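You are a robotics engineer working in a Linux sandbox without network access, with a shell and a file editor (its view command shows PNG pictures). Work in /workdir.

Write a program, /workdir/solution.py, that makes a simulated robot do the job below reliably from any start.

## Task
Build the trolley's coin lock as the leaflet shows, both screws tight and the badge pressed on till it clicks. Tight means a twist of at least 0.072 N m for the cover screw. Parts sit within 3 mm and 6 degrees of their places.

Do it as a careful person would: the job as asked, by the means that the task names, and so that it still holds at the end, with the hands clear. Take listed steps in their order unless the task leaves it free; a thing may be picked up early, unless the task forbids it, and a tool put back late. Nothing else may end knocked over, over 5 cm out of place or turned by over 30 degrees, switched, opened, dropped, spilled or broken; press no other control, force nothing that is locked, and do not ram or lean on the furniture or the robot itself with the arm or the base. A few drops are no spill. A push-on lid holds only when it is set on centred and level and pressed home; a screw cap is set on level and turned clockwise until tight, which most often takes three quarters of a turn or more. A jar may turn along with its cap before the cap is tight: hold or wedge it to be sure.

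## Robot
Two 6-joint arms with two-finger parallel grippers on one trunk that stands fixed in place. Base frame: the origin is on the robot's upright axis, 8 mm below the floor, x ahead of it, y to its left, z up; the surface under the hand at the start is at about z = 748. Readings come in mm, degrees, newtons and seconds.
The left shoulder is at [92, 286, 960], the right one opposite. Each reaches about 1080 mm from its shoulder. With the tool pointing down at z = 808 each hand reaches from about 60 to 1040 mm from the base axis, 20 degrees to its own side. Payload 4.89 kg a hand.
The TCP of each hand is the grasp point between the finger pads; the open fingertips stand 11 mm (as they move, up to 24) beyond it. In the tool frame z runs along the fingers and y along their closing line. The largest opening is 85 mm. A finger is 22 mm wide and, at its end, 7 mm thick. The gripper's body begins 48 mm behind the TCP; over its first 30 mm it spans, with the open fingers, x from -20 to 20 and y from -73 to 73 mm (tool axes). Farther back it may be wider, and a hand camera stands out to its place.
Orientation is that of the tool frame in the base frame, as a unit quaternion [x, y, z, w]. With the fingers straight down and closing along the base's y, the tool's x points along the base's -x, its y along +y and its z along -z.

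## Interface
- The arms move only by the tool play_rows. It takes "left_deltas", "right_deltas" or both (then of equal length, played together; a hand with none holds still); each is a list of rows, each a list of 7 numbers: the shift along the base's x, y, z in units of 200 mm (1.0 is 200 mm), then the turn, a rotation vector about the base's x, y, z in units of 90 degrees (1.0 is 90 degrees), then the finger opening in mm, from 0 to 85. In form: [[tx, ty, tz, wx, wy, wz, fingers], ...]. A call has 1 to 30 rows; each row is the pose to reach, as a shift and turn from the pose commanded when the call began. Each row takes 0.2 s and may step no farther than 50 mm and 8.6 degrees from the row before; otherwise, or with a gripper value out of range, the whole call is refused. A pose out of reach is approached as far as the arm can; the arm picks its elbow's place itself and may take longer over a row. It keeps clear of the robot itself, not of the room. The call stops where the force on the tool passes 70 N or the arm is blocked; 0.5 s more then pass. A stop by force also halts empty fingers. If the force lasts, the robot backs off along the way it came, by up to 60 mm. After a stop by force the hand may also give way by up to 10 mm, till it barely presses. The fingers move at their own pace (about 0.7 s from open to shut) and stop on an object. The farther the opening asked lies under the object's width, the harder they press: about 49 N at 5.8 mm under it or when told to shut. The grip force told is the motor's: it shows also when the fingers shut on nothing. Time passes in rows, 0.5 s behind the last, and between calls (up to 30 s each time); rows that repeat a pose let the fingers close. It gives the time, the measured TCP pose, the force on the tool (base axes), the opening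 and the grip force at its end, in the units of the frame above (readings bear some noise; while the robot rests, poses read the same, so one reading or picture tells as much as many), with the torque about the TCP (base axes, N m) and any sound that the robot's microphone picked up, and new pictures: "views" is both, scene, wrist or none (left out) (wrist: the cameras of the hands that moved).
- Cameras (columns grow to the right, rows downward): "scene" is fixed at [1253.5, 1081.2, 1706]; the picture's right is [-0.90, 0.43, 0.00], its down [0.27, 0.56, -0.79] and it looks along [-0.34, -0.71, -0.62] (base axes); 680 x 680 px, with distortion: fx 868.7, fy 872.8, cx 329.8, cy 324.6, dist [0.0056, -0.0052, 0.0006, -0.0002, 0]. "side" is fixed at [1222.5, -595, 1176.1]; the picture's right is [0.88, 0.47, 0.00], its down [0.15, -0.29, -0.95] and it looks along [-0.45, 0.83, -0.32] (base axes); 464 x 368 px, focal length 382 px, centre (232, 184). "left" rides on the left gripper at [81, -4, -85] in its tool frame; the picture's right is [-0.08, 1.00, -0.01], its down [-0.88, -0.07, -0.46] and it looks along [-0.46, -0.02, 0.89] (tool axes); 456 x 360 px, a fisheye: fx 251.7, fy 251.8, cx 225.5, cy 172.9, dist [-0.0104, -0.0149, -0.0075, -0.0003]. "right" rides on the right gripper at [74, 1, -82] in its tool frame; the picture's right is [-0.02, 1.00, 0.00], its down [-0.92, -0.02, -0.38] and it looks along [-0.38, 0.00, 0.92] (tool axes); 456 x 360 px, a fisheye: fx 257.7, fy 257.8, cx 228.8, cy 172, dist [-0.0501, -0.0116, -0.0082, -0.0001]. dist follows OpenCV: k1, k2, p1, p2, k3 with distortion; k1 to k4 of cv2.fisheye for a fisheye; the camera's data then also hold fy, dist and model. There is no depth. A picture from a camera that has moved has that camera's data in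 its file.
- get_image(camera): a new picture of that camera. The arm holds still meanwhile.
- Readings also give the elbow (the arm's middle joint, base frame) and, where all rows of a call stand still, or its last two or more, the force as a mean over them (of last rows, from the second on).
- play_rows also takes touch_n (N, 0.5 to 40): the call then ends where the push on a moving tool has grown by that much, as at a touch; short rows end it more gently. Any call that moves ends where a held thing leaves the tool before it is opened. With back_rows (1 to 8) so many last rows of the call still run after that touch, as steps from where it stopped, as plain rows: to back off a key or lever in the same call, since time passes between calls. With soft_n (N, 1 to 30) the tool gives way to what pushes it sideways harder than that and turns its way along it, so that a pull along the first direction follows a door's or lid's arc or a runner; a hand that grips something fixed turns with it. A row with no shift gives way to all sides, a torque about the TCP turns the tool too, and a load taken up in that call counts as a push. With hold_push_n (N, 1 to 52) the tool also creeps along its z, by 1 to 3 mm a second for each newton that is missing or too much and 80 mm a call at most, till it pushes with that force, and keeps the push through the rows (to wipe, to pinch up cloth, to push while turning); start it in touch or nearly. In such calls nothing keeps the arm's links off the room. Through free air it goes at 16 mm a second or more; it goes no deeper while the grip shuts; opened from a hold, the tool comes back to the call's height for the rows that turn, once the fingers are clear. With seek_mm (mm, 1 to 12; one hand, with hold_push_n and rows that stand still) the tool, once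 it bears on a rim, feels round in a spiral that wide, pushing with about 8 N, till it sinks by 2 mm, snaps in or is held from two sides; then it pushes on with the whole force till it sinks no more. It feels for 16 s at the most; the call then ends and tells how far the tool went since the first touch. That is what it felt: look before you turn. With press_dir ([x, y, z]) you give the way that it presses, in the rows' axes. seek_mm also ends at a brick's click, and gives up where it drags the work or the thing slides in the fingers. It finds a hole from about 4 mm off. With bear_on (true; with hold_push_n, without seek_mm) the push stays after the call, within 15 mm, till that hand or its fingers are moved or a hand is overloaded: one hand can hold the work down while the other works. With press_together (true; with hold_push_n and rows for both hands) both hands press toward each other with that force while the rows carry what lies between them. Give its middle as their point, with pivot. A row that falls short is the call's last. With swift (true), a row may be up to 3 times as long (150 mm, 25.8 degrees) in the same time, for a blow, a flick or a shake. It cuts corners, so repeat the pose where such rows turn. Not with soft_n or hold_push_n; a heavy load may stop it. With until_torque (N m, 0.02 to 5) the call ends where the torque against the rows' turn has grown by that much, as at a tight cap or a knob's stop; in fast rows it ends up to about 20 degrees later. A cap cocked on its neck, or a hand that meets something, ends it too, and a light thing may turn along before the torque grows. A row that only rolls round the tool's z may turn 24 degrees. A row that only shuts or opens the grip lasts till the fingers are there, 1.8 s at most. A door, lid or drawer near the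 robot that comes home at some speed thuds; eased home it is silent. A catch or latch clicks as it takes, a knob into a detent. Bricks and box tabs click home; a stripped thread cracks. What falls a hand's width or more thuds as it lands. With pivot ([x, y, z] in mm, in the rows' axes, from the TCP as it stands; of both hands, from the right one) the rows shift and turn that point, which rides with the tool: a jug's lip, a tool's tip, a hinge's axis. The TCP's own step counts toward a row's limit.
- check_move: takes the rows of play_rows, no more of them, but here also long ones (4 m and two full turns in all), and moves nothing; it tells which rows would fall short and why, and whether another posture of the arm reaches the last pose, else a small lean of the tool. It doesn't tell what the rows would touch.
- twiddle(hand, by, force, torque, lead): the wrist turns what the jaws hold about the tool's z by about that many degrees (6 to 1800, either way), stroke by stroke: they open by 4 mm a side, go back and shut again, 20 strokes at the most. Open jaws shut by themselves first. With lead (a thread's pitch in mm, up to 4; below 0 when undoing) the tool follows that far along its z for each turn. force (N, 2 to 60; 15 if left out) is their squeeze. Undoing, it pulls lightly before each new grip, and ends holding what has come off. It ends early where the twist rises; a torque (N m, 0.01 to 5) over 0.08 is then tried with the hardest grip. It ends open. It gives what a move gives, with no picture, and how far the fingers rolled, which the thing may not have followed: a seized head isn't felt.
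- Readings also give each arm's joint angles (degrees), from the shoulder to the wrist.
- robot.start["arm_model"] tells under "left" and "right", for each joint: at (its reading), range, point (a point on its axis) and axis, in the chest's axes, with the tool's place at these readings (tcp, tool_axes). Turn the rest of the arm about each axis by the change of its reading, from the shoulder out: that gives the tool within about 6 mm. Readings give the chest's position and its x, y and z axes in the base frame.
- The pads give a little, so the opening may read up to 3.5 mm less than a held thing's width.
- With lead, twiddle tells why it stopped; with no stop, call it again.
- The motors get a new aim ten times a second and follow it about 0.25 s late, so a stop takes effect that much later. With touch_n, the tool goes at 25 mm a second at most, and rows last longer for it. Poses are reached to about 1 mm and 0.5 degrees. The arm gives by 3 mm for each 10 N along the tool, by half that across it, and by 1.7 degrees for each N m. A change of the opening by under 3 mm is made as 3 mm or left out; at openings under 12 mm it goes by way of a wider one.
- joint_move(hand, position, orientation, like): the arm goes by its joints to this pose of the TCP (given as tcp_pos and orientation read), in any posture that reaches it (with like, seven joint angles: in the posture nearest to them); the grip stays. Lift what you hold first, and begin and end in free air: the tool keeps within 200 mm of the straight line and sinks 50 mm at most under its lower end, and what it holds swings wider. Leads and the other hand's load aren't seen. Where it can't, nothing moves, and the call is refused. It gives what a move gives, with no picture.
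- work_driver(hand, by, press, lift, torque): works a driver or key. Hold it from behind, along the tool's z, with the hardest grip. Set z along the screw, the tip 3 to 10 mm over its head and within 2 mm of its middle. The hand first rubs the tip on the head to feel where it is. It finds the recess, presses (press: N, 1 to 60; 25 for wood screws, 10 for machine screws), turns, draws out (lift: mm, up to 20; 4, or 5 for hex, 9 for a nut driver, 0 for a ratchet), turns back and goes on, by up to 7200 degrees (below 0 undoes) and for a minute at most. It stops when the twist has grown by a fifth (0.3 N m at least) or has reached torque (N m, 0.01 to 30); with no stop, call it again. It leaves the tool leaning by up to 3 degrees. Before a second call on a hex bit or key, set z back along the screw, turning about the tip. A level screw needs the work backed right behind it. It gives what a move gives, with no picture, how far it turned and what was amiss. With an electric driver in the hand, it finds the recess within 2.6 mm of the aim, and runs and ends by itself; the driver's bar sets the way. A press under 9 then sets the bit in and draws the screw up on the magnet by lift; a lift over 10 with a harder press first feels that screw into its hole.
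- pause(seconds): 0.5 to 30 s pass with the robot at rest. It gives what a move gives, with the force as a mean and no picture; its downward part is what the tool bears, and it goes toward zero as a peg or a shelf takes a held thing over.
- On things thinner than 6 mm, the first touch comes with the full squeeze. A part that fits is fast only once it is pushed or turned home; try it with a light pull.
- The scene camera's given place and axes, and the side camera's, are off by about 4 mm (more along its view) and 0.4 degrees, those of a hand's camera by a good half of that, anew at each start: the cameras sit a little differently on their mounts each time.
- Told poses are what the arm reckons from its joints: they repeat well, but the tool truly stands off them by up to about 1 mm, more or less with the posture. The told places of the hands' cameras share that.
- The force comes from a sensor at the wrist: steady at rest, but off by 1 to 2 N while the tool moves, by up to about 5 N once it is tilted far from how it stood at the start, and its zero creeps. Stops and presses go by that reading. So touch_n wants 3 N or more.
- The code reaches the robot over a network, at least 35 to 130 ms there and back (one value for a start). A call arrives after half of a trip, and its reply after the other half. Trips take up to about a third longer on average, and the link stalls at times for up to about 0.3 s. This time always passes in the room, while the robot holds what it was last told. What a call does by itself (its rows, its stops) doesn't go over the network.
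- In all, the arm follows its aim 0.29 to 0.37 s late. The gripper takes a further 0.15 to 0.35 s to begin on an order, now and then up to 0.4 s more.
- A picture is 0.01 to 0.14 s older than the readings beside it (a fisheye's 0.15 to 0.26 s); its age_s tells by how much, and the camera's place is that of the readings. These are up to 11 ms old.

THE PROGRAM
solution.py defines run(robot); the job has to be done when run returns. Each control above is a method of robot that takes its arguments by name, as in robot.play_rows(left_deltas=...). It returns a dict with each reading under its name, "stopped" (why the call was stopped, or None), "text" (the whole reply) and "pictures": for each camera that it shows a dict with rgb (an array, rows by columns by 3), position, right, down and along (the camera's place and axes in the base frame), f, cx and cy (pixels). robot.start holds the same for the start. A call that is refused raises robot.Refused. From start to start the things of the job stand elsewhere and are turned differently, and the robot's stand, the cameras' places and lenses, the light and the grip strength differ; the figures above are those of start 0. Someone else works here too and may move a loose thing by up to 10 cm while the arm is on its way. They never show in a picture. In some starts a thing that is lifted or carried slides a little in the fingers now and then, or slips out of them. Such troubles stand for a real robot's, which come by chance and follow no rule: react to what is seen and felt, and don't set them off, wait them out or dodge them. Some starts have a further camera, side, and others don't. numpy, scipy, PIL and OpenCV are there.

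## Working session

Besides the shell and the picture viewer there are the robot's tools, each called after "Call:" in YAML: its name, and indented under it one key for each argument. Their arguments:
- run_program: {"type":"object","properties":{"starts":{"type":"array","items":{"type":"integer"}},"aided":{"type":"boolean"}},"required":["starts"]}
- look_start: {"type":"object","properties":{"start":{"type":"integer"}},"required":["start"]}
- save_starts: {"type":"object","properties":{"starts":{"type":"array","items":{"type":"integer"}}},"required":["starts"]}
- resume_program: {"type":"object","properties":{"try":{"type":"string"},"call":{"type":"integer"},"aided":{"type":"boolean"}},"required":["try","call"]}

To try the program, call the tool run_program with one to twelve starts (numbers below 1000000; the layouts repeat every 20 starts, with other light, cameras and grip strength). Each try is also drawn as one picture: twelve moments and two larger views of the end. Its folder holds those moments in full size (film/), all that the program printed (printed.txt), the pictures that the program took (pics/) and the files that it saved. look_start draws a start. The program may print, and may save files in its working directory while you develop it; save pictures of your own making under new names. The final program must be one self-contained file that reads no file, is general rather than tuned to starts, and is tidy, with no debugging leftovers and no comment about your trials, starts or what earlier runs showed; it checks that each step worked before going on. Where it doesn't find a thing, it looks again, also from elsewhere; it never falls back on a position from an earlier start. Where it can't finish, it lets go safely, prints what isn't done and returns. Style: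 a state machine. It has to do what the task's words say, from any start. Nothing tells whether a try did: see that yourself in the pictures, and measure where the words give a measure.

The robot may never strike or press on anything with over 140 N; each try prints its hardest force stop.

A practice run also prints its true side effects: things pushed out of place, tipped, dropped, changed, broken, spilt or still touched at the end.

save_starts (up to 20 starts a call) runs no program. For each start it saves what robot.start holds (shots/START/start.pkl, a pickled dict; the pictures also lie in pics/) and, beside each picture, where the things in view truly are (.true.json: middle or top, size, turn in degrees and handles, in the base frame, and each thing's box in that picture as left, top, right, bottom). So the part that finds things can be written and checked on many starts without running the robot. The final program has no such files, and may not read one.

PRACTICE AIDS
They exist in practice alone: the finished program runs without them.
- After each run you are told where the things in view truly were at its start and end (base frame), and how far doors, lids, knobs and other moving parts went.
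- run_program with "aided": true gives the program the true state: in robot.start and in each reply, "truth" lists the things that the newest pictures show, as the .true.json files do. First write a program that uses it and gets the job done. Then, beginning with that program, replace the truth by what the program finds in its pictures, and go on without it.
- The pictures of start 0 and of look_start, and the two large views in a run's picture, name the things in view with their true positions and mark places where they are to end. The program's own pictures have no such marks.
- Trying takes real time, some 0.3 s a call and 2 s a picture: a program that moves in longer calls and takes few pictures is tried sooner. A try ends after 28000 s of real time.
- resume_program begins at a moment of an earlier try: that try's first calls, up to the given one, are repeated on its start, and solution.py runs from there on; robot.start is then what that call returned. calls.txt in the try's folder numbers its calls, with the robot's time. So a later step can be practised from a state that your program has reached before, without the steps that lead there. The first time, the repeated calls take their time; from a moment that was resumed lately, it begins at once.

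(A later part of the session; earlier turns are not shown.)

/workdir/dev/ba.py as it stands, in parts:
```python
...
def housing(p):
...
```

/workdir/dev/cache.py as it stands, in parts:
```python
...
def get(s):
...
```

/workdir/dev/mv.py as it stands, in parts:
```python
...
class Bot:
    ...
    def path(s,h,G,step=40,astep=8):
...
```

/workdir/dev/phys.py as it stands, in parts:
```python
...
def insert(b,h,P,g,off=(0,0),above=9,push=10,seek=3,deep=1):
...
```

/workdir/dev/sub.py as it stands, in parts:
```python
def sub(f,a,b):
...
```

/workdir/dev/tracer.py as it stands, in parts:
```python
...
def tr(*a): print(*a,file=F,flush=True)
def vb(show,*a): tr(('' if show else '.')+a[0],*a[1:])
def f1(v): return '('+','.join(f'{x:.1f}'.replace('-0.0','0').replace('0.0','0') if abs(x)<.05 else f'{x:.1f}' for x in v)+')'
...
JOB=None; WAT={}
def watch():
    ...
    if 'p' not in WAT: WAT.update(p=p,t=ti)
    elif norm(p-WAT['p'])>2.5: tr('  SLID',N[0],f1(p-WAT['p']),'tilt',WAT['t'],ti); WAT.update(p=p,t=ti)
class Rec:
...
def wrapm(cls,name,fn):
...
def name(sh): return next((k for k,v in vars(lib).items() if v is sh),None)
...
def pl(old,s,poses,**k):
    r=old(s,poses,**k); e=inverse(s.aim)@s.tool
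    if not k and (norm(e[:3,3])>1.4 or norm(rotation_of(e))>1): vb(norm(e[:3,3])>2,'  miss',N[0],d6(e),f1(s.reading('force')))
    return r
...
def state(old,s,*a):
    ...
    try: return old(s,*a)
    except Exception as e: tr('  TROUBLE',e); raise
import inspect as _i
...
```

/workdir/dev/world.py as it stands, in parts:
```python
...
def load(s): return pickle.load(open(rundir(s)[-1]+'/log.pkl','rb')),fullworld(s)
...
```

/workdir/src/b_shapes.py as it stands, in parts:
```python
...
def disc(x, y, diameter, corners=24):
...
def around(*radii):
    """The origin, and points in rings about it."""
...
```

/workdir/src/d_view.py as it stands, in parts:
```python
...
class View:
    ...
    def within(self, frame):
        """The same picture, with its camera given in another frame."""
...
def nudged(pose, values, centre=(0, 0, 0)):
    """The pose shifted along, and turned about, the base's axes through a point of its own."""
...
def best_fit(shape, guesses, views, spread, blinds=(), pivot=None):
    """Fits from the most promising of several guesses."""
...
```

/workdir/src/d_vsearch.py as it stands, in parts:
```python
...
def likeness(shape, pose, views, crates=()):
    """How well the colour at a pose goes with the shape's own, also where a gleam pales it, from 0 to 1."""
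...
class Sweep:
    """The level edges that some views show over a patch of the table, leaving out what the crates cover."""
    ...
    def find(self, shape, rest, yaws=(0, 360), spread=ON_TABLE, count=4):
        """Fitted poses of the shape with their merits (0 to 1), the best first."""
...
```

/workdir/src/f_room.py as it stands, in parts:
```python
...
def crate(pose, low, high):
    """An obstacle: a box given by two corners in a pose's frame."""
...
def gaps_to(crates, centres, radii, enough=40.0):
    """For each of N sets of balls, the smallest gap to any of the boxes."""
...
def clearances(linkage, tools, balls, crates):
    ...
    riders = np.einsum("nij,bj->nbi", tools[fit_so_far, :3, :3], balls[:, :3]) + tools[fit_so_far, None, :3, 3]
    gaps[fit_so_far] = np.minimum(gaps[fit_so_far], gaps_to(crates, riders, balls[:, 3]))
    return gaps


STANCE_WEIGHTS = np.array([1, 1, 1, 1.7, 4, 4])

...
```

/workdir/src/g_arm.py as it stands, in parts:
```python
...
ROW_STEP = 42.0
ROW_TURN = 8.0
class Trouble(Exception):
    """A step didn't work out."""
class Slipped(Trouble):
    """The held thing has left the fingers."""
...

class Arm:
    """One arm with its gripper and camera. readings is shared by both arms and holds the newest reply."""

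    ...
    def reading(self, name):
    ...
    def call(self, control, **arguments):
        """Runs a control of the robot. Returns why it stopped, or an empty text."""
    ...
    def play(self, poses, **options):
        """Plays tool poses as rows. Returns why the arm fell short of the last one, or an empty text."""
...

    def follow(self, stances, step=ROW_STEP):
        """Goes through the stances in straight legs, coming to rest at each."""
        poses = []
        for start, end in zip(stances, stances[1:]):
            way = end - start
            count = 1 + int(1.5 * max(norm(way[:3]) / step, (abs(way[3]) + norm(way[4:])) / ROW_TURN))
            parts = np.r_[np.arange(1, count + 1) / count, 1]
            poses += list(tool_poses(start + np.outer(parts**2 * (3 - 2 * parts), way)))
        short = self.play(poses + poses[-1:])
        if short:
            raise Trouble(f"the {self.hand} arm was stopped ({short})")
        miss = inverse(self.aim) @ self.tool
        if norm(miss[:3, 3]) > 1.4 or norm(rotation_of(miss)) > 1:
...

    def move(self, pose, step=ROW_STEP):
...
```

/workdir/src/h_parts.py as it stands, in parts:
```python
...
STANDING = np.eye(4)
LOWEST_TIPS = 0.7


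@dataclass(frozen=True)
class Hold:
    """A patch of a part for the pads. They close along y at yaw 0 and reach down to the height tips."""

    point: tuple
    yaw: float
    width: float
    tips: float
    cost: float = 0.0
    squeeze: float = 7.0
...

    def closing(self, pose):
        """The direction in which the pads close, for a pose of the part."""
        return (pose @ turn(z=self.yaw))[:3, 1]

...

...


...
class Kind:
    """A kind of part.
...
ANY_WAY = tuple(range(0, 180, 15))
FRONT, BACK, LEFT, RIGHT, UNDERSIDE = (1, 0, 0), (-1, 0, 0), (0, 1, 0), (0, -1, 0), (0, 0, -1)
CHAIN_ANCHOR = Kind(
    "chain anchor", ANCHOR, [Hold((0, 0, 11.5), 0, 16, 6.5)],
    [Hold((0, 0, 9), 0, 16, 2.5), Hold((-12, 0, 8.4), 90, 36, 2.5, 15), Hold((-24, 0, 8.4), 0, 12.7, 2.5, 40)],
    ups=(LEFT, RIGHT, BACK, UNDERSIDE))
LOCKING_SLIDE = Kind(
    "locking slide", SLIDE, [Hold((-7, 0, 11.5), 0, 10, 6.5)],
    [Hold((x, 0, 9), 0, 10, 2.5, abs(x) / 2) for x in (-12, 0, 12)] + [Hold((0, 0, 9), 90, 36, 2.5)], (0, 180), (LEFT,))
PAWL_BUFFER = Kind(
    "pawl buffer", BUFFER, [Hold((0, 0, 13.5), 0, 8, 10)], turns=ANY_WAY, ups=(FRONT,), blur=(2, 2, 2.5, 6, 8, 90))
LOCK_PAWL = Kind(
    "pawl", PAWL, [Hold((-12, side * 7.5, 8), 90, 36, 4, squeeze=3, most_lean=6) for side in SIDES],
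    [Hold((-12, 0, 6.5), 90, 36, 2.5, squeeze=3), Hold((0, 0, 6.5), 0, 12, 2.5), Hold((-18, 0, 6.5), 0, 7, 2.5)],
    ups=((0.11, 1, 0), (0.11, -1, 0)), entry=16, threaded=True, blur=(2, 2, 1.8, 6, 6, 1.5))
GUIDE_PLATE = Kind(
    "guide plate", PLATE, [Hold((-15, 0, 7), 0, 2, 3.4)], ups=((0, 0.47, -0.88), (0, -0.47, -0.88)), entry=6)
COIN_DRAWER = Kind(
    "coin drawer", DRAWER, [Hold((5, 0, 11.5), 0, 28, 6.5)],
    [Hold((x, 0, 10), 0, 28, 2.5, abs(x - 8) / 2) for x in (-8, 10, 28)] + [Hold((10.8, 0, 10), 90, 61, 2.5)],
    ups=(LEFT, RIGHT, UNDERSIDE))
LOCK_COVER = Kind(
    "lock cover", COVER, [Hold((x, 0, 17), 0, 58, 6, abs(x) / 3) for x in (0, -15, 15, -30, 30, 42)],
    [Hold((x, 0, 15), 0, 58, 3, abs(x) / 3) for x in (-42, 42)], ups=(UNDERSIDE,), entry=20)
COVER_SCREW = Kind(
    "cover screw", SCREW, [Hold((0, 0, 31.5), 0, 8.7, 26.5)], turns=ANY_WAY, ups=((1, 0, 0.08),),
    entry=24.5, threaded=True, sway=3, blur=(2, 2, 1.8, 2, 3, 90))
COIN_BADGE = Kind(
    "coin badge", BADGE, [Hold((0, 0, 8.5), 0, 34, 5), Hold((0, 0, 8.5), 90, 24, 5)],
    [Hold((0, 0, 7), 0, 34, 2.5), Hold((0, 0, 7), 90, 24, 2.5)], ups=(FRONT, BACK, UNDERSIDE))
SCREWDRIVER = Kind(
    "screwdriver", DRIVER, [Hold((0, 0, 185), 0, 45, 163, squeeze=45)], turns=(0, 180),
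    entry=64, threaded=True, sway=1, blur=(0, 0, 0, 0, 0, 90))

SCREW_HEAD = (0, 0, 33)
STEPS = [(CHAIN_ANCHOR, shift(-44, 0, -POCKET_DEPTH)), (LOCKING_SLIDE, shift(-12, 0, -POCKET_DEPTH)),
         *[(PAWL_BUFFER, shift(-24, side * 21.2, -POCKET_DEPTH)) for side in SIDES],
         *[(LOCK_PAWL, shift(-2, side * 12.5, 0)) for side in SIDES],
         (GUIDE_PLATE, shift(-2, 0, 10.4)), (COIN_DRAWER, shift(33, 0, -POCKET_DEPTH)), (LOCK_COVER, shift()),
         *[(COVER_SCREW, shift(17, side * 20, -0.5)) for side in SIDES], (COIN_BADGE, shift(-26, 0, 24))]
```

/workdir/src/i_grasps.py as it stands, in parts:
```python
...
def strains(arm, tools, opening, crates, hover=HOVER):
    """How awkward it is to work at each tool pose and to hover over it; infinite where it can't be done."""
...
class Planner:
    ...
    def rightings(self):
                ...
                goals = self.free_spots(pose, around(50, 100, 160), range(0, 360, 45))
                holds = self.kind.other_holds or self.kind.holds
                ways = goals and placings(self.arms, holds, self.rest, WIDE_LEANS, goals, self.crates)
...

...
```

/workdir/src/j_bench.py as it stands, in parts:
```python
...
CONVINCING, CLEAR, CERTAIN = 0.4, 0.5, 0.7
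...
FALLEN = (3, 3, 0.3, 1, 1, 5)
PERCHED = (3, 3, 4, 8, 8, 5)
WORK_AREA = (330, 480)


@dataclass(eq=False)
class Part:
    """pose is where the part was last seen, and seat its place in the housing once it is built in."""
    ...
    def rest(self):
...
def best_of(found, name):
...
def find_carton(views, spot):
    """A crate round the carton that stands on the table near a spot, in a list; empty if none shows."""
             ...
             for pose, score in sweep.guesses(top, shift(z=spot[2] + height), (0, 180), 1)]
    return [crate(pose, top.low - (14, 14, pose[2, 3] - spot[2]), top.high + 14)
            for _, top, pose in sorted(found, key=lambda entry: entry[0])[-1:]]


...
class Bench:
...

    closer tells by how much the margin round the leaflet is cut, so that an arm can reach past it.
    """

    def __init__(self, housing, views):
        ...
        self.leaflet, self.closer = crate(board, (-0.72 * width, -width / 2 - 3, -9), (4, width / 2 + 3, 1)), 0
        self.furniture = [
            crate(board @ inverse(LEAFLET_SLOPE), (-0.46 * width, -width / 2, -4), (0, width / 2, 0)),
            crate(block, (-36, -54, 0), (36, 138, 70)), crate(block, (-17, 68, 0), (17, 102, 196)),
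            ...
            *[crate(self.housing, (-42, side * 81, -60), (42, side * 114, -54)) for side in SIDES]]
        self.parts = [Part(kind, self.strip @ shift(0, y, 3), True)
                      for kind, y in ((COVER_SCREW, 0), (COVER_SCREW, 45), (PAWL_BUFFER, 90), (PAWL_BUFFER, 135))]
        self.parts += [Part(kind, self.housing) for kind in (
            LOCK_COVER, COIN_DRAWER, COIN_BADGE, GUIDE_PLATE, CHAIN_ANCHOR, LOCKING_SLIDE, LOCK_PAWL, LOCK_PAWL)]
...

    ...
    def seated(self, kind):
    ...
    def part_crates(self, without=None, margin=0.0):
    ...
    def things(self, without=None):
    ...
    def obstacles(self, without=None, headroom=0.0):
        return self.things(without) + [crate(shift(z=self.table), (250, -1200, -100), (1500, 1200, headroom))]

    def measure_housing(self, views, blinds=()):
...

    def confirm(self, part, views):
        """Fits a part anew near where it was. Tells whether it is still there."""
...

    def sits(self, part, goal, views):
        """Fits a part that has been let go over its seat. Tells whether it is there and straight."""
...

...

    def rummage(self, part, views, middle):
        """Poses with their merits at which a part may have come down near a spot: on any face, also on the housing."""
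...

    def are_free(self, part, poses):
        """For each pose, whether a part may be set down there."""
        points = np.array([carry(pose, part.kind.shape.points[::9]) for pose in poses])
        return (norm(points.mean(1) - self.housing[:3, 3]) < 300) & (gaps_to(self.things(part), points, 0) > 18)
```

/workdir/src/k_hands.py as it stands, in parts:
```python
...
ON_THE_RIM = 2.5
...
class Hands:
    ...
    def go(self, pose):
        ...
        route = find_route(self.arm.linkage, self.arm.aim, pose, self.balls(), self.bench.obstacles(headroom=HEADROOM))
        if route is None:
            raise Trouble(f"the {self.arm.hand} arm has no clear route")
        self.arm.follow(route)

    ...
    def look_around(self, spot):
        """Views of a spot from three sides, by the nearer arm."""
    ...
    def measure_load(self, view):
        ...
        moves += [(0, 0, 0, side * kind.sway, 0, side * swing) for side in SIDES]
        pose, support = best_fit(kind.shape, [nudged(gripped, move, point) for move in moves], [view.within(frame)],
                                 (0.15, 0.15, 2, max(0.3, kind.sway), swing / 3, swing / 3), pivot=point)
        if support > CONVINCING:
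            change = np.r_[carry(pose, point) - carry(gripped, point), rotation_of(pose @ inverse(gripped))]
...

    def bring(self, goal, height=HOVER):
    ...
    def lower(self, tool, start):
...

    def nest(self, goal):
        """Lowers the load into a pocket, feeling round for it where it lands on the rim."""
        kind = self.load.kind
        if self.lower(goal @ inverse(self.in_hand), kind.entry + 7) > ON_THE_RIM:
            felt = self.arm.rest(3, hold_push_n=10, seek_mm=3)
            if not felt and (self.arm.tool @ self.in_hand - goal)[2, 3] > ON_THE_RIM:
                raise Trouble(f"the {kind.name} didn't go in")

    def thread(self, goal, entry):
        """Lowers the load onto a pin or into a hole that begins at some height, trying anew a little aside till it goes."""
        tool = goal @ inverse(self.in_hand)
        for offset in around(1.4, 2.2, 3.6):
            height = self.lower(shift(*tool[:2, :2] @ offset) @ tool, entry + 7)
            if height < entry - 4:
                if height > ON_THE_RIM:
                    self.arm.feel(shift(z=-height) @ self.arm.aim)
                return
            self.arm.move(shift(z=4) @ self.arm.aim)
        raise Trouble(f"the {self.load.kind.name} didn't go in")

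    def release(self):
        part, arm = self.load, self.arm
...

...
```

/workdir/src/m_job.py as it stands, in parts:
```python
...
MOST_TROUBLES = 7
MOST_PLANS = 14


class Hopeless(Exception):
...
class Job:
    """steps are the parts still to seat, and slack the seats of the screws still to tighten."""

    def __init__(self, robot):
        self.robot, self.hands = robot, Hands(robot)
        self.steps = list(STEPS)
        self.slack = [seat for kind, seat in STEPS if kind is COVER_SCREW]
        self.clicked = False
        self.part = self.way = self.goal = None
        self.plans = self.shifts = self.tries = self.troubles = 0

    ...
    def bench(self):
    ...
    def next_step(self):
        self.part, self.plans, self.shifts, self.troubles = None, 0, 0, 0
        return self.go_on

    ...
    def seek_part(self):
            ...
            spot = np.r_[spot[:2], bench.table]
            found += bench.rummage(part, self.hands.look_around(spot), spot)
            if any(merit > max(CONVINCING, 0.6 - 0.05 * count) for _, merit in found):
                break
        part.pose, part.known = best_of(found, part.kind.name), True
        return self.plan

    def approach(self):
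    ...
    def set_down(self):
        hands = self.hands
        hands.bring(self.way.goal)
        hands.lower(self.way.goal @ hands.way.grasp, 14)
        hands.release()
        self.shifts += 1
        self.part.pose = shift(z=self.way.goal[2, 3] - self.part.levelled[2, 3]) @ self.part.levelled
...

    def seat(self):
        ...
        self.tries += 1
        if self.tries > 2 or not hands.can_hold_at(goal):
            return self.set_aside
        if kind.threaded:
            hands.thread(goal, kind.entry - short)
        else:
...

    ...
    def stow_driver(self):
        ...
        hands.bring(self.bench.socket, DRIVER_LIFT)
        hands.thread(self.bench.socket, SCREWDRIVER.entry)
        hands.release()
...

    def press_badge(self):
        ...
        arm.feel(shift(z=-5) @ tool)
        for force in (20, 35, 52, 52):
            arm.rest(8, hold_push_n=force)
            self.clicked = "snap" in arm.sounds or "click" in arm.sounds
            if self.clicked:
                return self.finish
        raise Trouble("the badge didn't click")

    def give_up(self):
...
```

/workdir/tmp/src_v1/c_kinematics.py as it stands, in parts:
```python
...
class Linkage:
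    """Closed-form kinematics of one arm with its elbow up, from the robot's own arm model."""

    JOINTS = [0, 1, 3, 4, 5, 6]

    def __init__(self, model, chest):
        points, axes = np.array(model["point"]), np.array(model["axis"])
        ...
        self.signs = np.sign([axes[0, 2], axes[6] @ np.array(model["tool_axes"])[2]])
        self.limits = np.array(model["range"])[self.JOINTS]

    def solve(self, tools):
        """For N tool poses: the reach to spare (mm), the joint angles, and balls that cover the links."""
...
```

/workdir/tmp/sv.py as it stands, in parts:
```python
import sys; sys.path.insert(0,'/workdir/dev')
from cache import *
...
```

```bash
cd /workdir && cp -r src tmp/src_v2 && cat > tmp/e.py <<'E'
import sys,re; sys.path.insert(0,'/workdir/dev')
from sub import sub
# cartons
sub('src/j_bench.py','top.low - (14, 14, pose[2, 3] - spot[2]), top.high + 14)','top.low - (16, 16, pose[2, 3] - spot[2]), top.high + 16)')
sub('src/j_bench.py','''        self.furniture = [
''','''        self.cartons = [box for side in SIDES
                        for box in find_carton(views, carry(housing, (-245, side * 495, -FLOOR_HEIGHT)))]
        self.furniture = [
''')
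sub('src/j_bench.py','''        return self.things(without) + [crate(shift(z=self.table), (250, -1200, -100), (1500, 1200, headroom))]
''','''        table = crate(shift(z=self.table), (250, -1200, -100), (1500, 1200, headroom))
        return [*self.things(without), *[(into, half - self.closer) for into, half in self.cartons], table]
''')
sub('src/j_bench.py','''        return (norm(points.mean(1) - self.housing[:3, 3]) < 300) & (gaps_to(self.things(part), points, 0) > 18)
''','''        near = norm(points.mean(1) - self.housing[:3, 3]) < 300
        return near & (gaps_to(self.things(part) + self.cartons, points, 0) > 18)
''')
sub('src/j_bench.py','closer tells by how much the margin round the leaflet is cut, so that an arm can reach past it.','closer tells by how much the margins round the leaflet and the cartons are cut, so that an arm can reach past.')
# holds
s=open('/workdir/src/h_parts.py').read()
s=re.sub(r'(Hold\(\([^()]*\)), 0, ',r'\1, ACROSS, ',s); s=re.sub(r'(Hold\(\([^()]*\)), 90, ',r'\1, LENGTHWISE, ',s)
open('/workdir/src/h_parts.py','w').write(s)
sub('src/h_parts.py','''LOWEST_TIPS = 0.7
''','''LOWEST_TIPS = 0.7
LENGTHWISE, ACROSS, ENDWISE = (1, 0, 0), (0, 1, 0), (0, 0, 1)
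UNSEEN = math.inf
''')
sub('src/h_parts.py','They close along y at yaw 0 and reach down to the height tips.','They close along line, and reach down to the height tips while it stands.')
sub('src/h_parts.py','''    yaw: float
''','''    line: tuple
''')
sub('src/h_parts.py','return (pose @ turn(z=self.yaw))[:3, 1]','return pose[:3, :3] @ self.line')
s=open('/workdir/src/h_parts.py').read()
a=s.index('CHAIN_ANCHOR = Kind('); b=s.index('SCREW_HEAD =')
s=s[:a]+'''CHAIN_ANCHOR = Kind(
    "chain anchor", ANCHOR, [Hold((0, 0, 11.5), ACROSS, 16, 6.5)],
    [Hold((0, 0, 9), ACROSS, 16), Hold((-12, 0, 8.4), LENGTHWISE, 36, cost=15), Hold((-24, 0, 8.4), ACROSS, 12.7, cost=40),
     Hold((0, 0, 7.5), ENDWISE, 15)], ups=(LEFT, RIGHT, BACK, UNDERSIDE))
LOCKING_SLIDE = Kind(
    "locking slide", SLIDE, [Hold((-7, 0, 11.5), ACROSS, 10, 6.5)],
    [*[Hold((x, 0, 9), ACROSS, 10, cost=abs(x) / 2) for x in (-12, 0, 12)], Hold((0, 0, 9), LENGTHWISE, 36),
     Hold((0, 0, 7.5), ENDWISE, 15)], (0, 180), (LEFT,))
PAWL_BUFFER = Kind(
    "pawl buffer", BUFFER, [Hold((0, 0, 13.5), ACROSS, 8, 10)], [Hold((0, 0, 8), ENDWISE, 16)], ANY_WAY, (FRONT,),
    blur=(2, 2, 2.5, 6, 11, UNSEEN))
LOCK_PAWL = Kind(
    "pawl", PAWL, [Hold((-12, side * 7.5, 8), LENGTHWISE, 36, 4, squeeze=3, most_lean=6) for side in SIDES],
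    [Hold((-12, 0, 6.5), LENGTHWISE, 36, squeeze=3), Hold((0, 0, 6.5), ACROSS, 12), Hold((-18, 0, 6.5), ACROSS, 7),
     *[Hold((x, 0, 5.2), ENDWISE, 10.4) for x in (0, -18)]],
    ups=((0.11, 1, 0), (0.11, -1, 0)), entry=16, threaded=True, blur=(2, 2, 1.8, 6, 6, 1.5))
GUIDE_PLATE = Kind(
    "guide plate", PLATE, [Hold((-15, 0, 7), ACROSS, 2, 3.4)], ups=((0, 0.47, -0.88), (0, -0.47, -0.88)), entry=6)
COIN_DRAWER = Kind(
    "coin drawer", DRAWER, [Hold((5, 0, 11.5), ACROSS, 28, 6.5)],
    [*[Hold((x, 0, 10), ACROSS, 28, cost=abs(x - 8) / 2) for x in (-8, 10, 28)], Hold((10.8, 0, 10), LENGTHWISE, 61),
     Hold((5, 0, 7.3), ENDWISE, 14.6)], ups=(LEFT, RIGHT, UNDERSIDE))
LOCK_COVER = Kind(
    "lock cover", COVER, [Hold((x, 0, 17), ACROSS, 58, 6, abs(x) / 3) for x in (0, -15, 15, -30, 30, 42)],
    [Hold((x, 0, 15), ACROSS, 58, 3, abs(x) / 3) for x in (-42, 42)], ups=(UNDERSIDE,), entry=20)
COVER_SCREW = Kind(
    "cover screw", SCREW, [Hold((0, 0, 31.5), ACROSS, 8.7, 26.5)], [Hold((0, 0, 16.5), ENDWISE, 33, squeeze=4)],
    ANY_WAY, ((1, 0, 0.08),), entry=24.5, threaded=True, sway=3, blur=(2, 2, UNSEEN, 2, 3, UNSEEN))
COIN_BADGE = Kind(
    "coin badge", BADGE, [Hold((0, 0, 8.5), ACROSS, 34, 5), Hold((0, 0, 8.5), LENGTHWISE, 24, 5)],
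    [Hold((0, 0, 7), ACROSS, 34), Hold((0, 0, 7), LENGTHWISE, 24), Hold((0, 0, 5.5), ENDWISE, 11)],
    ups=(FRONT, BACK, UNDERSIDE))
SCREWDRIVER = Kind(
    "screwdriver", DRIVER, [Hold((0, 0, 185), ACROSS, 45, 163, squeeze=45)], turns=(0, 180),
    entry=64, threaded=True, sway=1, blur=(0, 0, 0, 0, 0, UNSEEN))

'''+s[b:]
s=s.replace('    tips: float\n','    tips: float = 2.5\n')
open('/workdir/src/h_parts.py','w').write(s)
sub('src/i_grasps.py','holds = self.kind.other_holds or self.kind.holds','holds = self.kind.holds + self.kind.other_holds')
# in-hand
sub('src/k_hands.py','''        pose, support = best_fit(kind.shape, [nudged(gripped, move, point) for move in moves], [view.within(frame)],
                                 (0.15, 0.15, 2, max(0.3, kind.sway), swing / 3, swing / 3), pivot=point)
''','''        shows = np.less(kind.blur, UNSEEN)
        guesses = [nudged(gripped, move, point) for move in np.unique(np.array(moves) * shows, axis=0)]
        spread = np.where(shows, (0.15, 0.15, 2, max(0.3, kind.sway), swing / 3, swing / 3), 0.1)
        pose, support = best_fit(kind.shape, guesses, [view.within(frame)], spread, pivot=point)
''')
# thread
s=open('/workdir/src/k_hands.py').read()
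a=s.index('    def nest('); b=s.index('    def release(')
s=s[:a]+'''    def nest(self, goal):
        """Lowers the load into a pocket, feeling round for it where it lands on the rim."""
        kind = self.load.kind
        if self.lower(goal @ inverse(self.in_hand), kind.entry + 7) > ON_THE_RIM:
            felt = self.arm.rest(3, hold_push_n=10, seek_mm=3)
            self.arm.ease()
            if not felt and (self.arm.tool @ self.in_hand - goal)[2, 3] > ON_THE_RIM:
                raise Trouble(f"the {kind.name} didn't go in")

    def thread(self, goal, entry, attempt):
        """Lowers the load onto a pin or into a hole that begins at some height; where it misses, it tries round about."""
        tool, radius = goal @ inverse(self.in_hand), 1.2 + attempt % 3
        for offset in [(0, 0), *disc(0, 0, 2 * radius, round(4 * radius))]:
            if self.lower(shift(*tool[:2, :2] @ offset) @ tool, entry + 7) < max(4.5, entry / 3):
                return
            self.arm.move(shift(z=4) @ self.arm.aim)
        raise Trouble(f"the {self.load.kind.name} didn't go in")

'''+s[b:]
open('/workdir/src/k_hands.py','w').write(s)
sub('src/m_job.py','hands.thread(goal, kind.entry - short)','hands.thread(goal, kind.entry - short, self.tries - 1)')
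sub('src/m_job.py','if self.tries > 2 or','if self.tries > 2 + kind.threaded or')
sub('src/m_job.py','hands.thread(self.bench.socket, SCREWDRIVER.entry)','hands.thread(self.bench.socket, SCREWDRIVER.entry, self.troubles)')
sub('src/g_arm.py','''    def follow(''','''    def ease(self):
        """Takes off a push that is left on the tool."""
        if norm(self.reading("force")) > 6:
            self.rest(8, hold_push_n=3, soft_n=2)

    def follow(''')
sub('src/m_job.py','''        for force in (20, 35, 52, 52):
            arm.rest(8, hold_push_n=force)
            self.clicked = "snap" in arm.sounds or "click" in arm.sounds
            if self.clicked:
                return self.finish
        raise Trouble("the badge didn't click")
''','''        for force in (20, 35, HARDEST_PUSH, HARDEST_PUSH, 55, 58, 61):
            if force <= HARDEST_PUSH:
                arm.rest(10, hold_push_n=force, soft_n=2)
            else:
                arm.play([shift(z=-np.clip(0.35 * (force - arm.reading("force")[2]), 0, 2)) @ arm.aim] * 3)
                arm.aim = arm.tool
            self.clicked = "snap" in arm.sounds or "click" in arm.sounds
            if self.clicked:
                break
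        arm.ease()
        if not self.clicked:
            raise Trouble("the badge didn't click")
        return self.finish
''')
sub('src/m_job.py','''MOST_PLANS = 14
''','''MOST_PLANS = 14
HARDEST_PUSH = 52
''')
E
python tmp/e.py; python dev/tr.py 029_start84 -v 239 262 | cut -c1-150; cat tmp/sv.py
```

```text
===== 029_start84
@approach cover 239 miss 250 (0.7,-2.0,-1.0) (-4.9,-3.4,3.5)
  miss 251 (0,-3.0,1.8) (-4.4,-4.5,-3.6)
  miss 252 (-0.1,-2.9,1.4)(0.2,-0.3,-0.9) (-8.7,-10.1,-6.0)
  take left cost 43 [780 164 758 -45   0   0] (42, 0, 15) w 58.5/58 F 52.5 closer 0
@set_down cover 252 miss 253 (0.6,2.9,-2.4) (0.6,0.3,0)
  #69 load 0.87  (0,0.2,0)(-0.2,-1.4,1.7) true(0.7,-1.3,-0.7)y2t1
  lower (0.2,-0.5,-0.4) F (0.6,0.1,0.5)
@approach cover 261 take left cost 0 [698 153 761 137   0   0] (0, 0, 17) w 58.1/58 F 43.4 closer 0
import sys; sys.path.insert(0,'/workdir/dev')
from cache import *
import lib
_f=Sweep.find; M=[]
def ff(s,sh,*a,**k): r=_f(s,sh,*a,**k); M.append((sh,r)); return r
Sweep.find=ff
for s in sorted(starts())[int(sys.argv[1])::2]:
    V,H,C=get(s); W=trueworld(s,H); t=time.time(); M.clear()
    try: B=Bench(H,V)
    except Trouble as e: print(s,e); continue
    out=[]
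    for p in B.parts:
        sh=p.kind.shape; T=min([T for n,_,T in W['parts'] if n==p.kind.name],key=lambda T:norm(carry(T,sh.middle)-p.middle))
        d=norm((carry(T,sh.middle)-p.middle)[:2]); a=0 if len(p.kind.turns)>2 else wrap(yaw_of(T)-yaw_of(p.pose),360/len(p.kind.turns))
        if not p.known or d>4 or abs(a)>6: out.append(f'{p.kind.name}:'+(f'{d:.0f},{a:.0f}' if p.known else 'MISS'))
    print(s,*out,'min %.2f'%min(r[0][1] if r else 0 for _,r in M),f'{time.time()-t:.0f}s',end='; ')
    class P(pickle.Pickler):
        def persistent_id(s,o): return next((k for k,v in vars(lib).items() if v is o),None) if isinstance(o,(Kind,Shape)) else None
    P(open(f'/workdir/tmp/bench{s}.pkl','wb')).dump(B)
```

```bash
cd /workdir && cat > tmp/e.py <<'E'
import sys,re; sys.path.insert(0,'/workdir/dev')
from sub import sub
sub('src/c_kinematics.py','''    """Closed-form kinematics of one arm with its elbow up, from the robot's own arm model."""
''','''    """Closed-form kinematics of one arm with its elbow up, from the robot's own arm model.

    shunned are tool poses at which the arm has met something, or to which it found no route.
    """
''')
sub('src/c_kinematics.py','''        self.limits = np.array(model["range"])[self.JOINTS]
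''','''        self.limits = np.array(model["range"])[self.JOINTS]
        self.shunned = []
''')
sub('src/f_room.py','''balls[:, 3]))
    return gaps
''','''balls[:, 3]))
    for pose in linkage.shunned:
        gaps[norm((tools - pose)[:, :3, 3]) + 200 * norm((tools - pose)[:, :3, 2]) < 35] -= 50
    return gaps
''')
s=open('/workdir/src/g_arm.py').read()
a=s.index('    def follow('); b=s.index('        miss = inverse(self.aim)')
s=s[:a]+'''    def follow(self, stances, step=ROW_STEP):
        """Goes through the stances. Where it meets something, it backs off the way it came."""
        poses = poses_along(stances, step)
        short = self.play(poses + poses[-1:])
        if short:
            self.linkage.shunned.append(self.tool)
            reached = np.argmin([norm((pose - self.tool)[:3] @ [100, 0, 100, 1]) for pose in poses])
            self.play(poses_along([self.linkage.stance(pose) for pose in (self.tool, poses[max(reached - 4, 0)])], 12))
            raise Trouble(f"the {self.hand} arm was stopped ({short})")
'''+s[b:]
s=s.replace('''class Arm:
''','''def poses_along(stances, step):
    """The tool poses, one for each row, that lead through the stances in straight legs and come to rest at each."""
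    poses = []
    for start, end in zip(stances, stances[1:]):
        way = end - start
        count = 1 + int(1.5 * max(norm(way[:3]) / step, (abs(way[3]) + norm(way[4:])) / ROW_TURN))
        parts = np.r_[np.arange(1, count + 1) / count, 1]
        poses += list(tool_poses(start + np.outer(parts**2 * (3 - 2 * parts), way)))
    return poses


class Arm:
''')
open('/workdir/src/g_arm.py','w').write(s)
sub('src/k_hands.py','''        if route is None:
''','''        if route is None:
            self.arm.linkage.shunned.append(pose)
''')
sub('src/m_job.py','''        self.part, self.plans, self.shifts, self.troubles = None, 0, 0, 0
''','''        self.part, self.leads, self.plans, self.shifts, self.troubles = None, [], 0, 0, 0
        for arm in self.hands.arms:
            arm.linkage.shunned.clear()
''')
sub('src/m_job.py','''        self.clicked = False
''','''        self.clicked, self.leads = False, []
''')
sub('src/m_job.py','''        hands = self.hands
        hands.bring(self.way.goal)
''','''        hands = self.hands
        if strains(hands.arm, self.way.goal @ self.way.grasp, self.way.opening, self.bench.obstacles())[0] == np.inf:
            return self.set_aside
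        hands.bring(self.way.goal)
''')
sub('src/m_job.py','''            found += bench.rummage(part, self.hands.look_around(spot), spot)
''','''            for pose, merit in bench.rummage(part, self.hands.look_around(spot), spot):
                doubts = sum(norm(lead - carry(pose, part.kind.shape.middle)) < 12 for lead in self.leads)
                found.append((pose, merit - 0.07 * doubts))
''')
sub('src/m_job.py','''        part.pose, part.known = best_of(found, part.kind.name), True
''','''        part.pose, part.known = best_of(found, part.kind.name), True
        self.leads.append(part.middle)
''')
sub('src/m_job.py','''    """steps are the parts still to seat, and slack the seats of the screws still to tighten."""
''','''    """steps are the parts still to seat, and slack the seats of the screws still to tighten.

    leads are the spots at which a search has already turned up the part of the present step.
    """
''')
s=open('/workdir/src/j_bench.py').read()
a=s.index('    def confirm('); b=s.index('    def sits(')
s=s[:a]+'''    def refit(self, part, near, views):
        """The pose at which a part shows best near another, and the merit of that."""
        kind, blinds = part.kind, self.things(part)
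        yaws = (0,) if 180 in kind.turns or kind.turns == ANY_WAY else (0, 180)
        guesses = [nudged(near, (x, y, 0, 0, 0, yaw), kind.shape.middle) for x, y in around(2.5) for yaw in yaws]
        spread = 3, 3, 0.05, kind.sway, kind.sway, Part(kind, near).yaw_spread
        pose, support = best_fit(kind.shape, guesses, views, spread, blinds)
        return pose, support * (0.7 + 0.3 * likeness(kind.shape, pose, views, blinds))

    def confirm(self, part, views):
        """Fits a part anew near where it was. Tells whether it is still there."""
        pose, merit = self.refit(part, part.pose, views)
        part.known = merit > CONVINCING
        if part.known:
            part.pose = pose
        return part.known

'''+s[b:]
a=s.index('    def rummage('); b=s.index('    def are_free(')
s=s[:a]+'''    def perches(self):
        """The middles of the raised faces on which a falling part may stay."""
        tops = [carry(self.strip, top) for top in ((0, 20, 17), (0, 110, 8))]
        tops += [carry(self.housing, (0, side * 98, -54)) for side in SIDES]
        tops += [carry(part.pose, (0, 0, 24)) for part in self.parts if part.kind is LOCK_COVER and part.known]
        return tops + [carry(self.housing, (0, 0, z)) for z in (0, 10) if not self.seated(LOCK_COVER)]

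    def rummage(self, part, views, middle):
        """Poses with their merits at which a part may have come down near a spot: on any face, also on other things."""
        shape, others = part.kind.shape, self.part_crates(margin=1)
        found = [self.refit(part, self.strip @ hole, views) for kind, hole in STRIP_HOLES if kind is part.kind]
        sweep = Sweep(views, middle, 150, 1.0, self.things())
        for rest in part.kind.rests:
            found += sweep.find(shape, shift(z=self.table) @ rest, spread=FALLEN, count=3)
        for top in self.perches():
            if norm((top - middle)[:2]) < 130:
                sweep = Sweep(views, top, 70, 1.0)
                for rest in part.kind.rests:
                    for pose, merit in sweep.find(shape, shift(z=top[2]) @ rest, spread=PERCHED, count=2):
                        if gaps_to(self.things(), carry(pose, shape.points)[None], 0)[0] < 3:
                            found.append((pose, 0.9 * merit))
        return [(pose, merit * (1 - tilt_of(pose) / 1200)) for pose, merit in found
                if (gaps_to(others, carry(pose, shape.core)[:, None], 0) > 0).mean() > 0.8]

'''+s[b:]
s=s.replace('''        self.parts = [Part(kind, self.strip @ shift(0, y, 3), True)
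                      for kind, y in ((COVER_SCREW, 0), (COVER_SCREW, 45), (PAWL_BUFFER, 90), (PAWL_BUFFER, 135))]
''','''        self.parts = [Part(kind, self.strip @ hole, True) for kind, hole in STRIP_HOLES]
''')
s=s.replace('''WORK_AREA = (330, 480)
''','''WORK_AREA = (330, 480)
STRIP_HOLES = [(kind, shift(0, 45 * k, 3)) for k, kind in enumerate([COVER_SCREW, COVER_SCREW, PAWL_BUFFER, PAWL_BUFFER])]
''')
open('/workdir/src/j_bench.py','w').write(s)
sub('dev/tracer.py','''class P(pickle.Pickler):''','''DROP={}; DS={}
def br(old,s,goal,*a):
    k=s.load.kind.name.split()[-1]; rng=DS.setdefault('rng',np.random.default_rng(int(abs(s.bench.housing[0,3])*1000)))
    DS['armed']=id(s.load) not in DS and rng.random()<DROP.get(k,0); DS[id(s.load)]=1
    return old(s,goal,*a)
wrapm(Hands,'bring',br)
def dp(old,s,poses,**k):
    if not DS.get('armed'): return old(s,poses,**k)
    DS['armed']=False; n=int(DS['rng'].integers(1,min(len(poses),25))); chunk=(list(poses)+[poses[-1]]*5)[:n+4]; back=inverse(s.aim)
    s.call('play_rows',**{s.hand+'_deltas':[np.r_[(p[:3,3]-s.aim[:3,3])/200,rotation_of(p@back)/90,s.opening if i<n else min(85,max(13,s.width+6))].tolist() for i,p in enumerate(chunk)]})
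    s.call('pause',seconds=2); s.aim=s.tool; B=JOB.bench; kind=JOB.hands.load.kind
    c=[t for t in LAST.get('truth',[]) if t['name']==kind.name and not any(p.known and norm(p.middle-t['centre'])<4 for p in B.parts)]
    tr('  DROPPED at',f1(carry(inverse(B.housing),s.tool[:3,3]).round()),*[f"-> {carry(inverse(B.housing),t['centre']).round()} t{t.get('tilt')}" for t in c]); WAT.clear()
    raise Slipped('forced')
wrapm(Arm,'play',dp)
class P(pickle.Pickler):''')
sub('dev/tracer.py',"""    except Exception as e: tr('  TROUBLE',e); raise""","""    except Exception as e: vb(str(e)!='forced','  TROUBLE',str(e)[:110],*([] if isinstance(e,(Trouble,Hopeless)) else [traceback.format_exc()[-600:]])); raise""")
sub('dev/tracer.py',"""elif norm(p-WAT['p'])>2.5: tr(""","""elif norm(p-WAT['p'])>2.5: vb(3.5<norm(p-WAT['p'])<25,""")
sub('dev/tracer.py',"vb(norm(e[:3,3])>2,'  miss'","vb(norm(e[:3,3])>3 and LAST['tag'][:6]!='finish','  miss'")
E
python tmp/e.py; sh tmp/two.sh tmp/sv.py; echo; sh tmp/two.sh tmp/plan.py
```

```text
40 min 0.71 22s; 42 min 0.62 22s; 44 min 0.51 22s; 46 min 0.63 22s; 48 min 0.70 21s; 50 min 0.63 22s; 52 min 0.64 21s; 54 min 0.60 22s; 56 min 0.61 22s; 58 min 0.66 22s; 60 min 0.63 21s; 62 min 0.55 22s; 64 min 0.62 22s; 41 min 0.62 23s; 43 coin drawer:2,-180 min 0.57 21s; 45 min 0.60 21s; 47 min 0.64 23s; 49 min 0.59 21s; 51 coin drawer:0,180 min 0.61 21s; 53 min 0.61 22s; 55 min 0.65 22s; 57 min 0.60 22s; 59 min 0.65 22s; 61 min 0.66 21s; 63 min 0.58 22s; 66 coin drawer:1,180 min 0.59 22s; 
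40 anc:R43/12>12 sli:L46/24>24 cov:L51/24>24 drv ('l', 0, [0, 0]) 19s
42 drv ('l', 0, [0, 0]) 10s
44 cov:L42/0>0 bad:L140/54>54 drv ('l', 27, [2, 4]) 19s
46 sli:R85/36>36 dra:L59/30>30 drv ('l', 0, [0, 0]) 16s
48 pla:L37/24>24 drv ('l', 0, [0, 0]) 11s
50 sli:R21/12>12 drv ('l', 21, [1, 3]) 14s
52 anc:L53/18>18 dra:R201/48>48,R26/15>15 cov:L43/18>18 drv ('l', 0, [0, 0]) 20s
54 anc:R43/30>30 paw:R29/12>12 dra:R17/0>0 cov:L35/0>0 drv ('l', 0, [0, 0]) 22s
56 drv ('l', 33, [3, 5]) 10s
58 paw:L36/18>18 cov:L72/18>18 drv ('l', 0, [0, 0]) 18s
41 anc:R90/42>42 paw:R23/6>6 paw:R9/0>0 pla:R16/0>0 drv ('l', 0, [0, 0]) 17s
43 anc:R29/18>18 dra:L136/36>36 drv ('l', 0, [0, 0]) 15s
45 cov:L53/18>18 drv ('l', 0, [0, 0]) 15s
47 paw:R7/0>0 cov:L43/6>6 bad:L304/36>36,R12/9>9 drv ('l', 16, [0, 2]) 23s
49 drv ('l', 0, [0, 0]) 11s
51 paw:L37/18>18 dra:R44/24>24 drv ('l', 0, [0, 0]) 15s
53 bad:L48/12>12 drv ('l', 0, [0, 0]) 14s
55 anc:L68/30>30 drv ('l', 29, [2, 4]) 13s
57 bad:R33/24>24 drv ('l', 29, [2, 4]) 15s
59 paw:L289/42>42,L80/36>36 bad:R69/30>30 drv ('l', 40, [4, 6]) 18s
```

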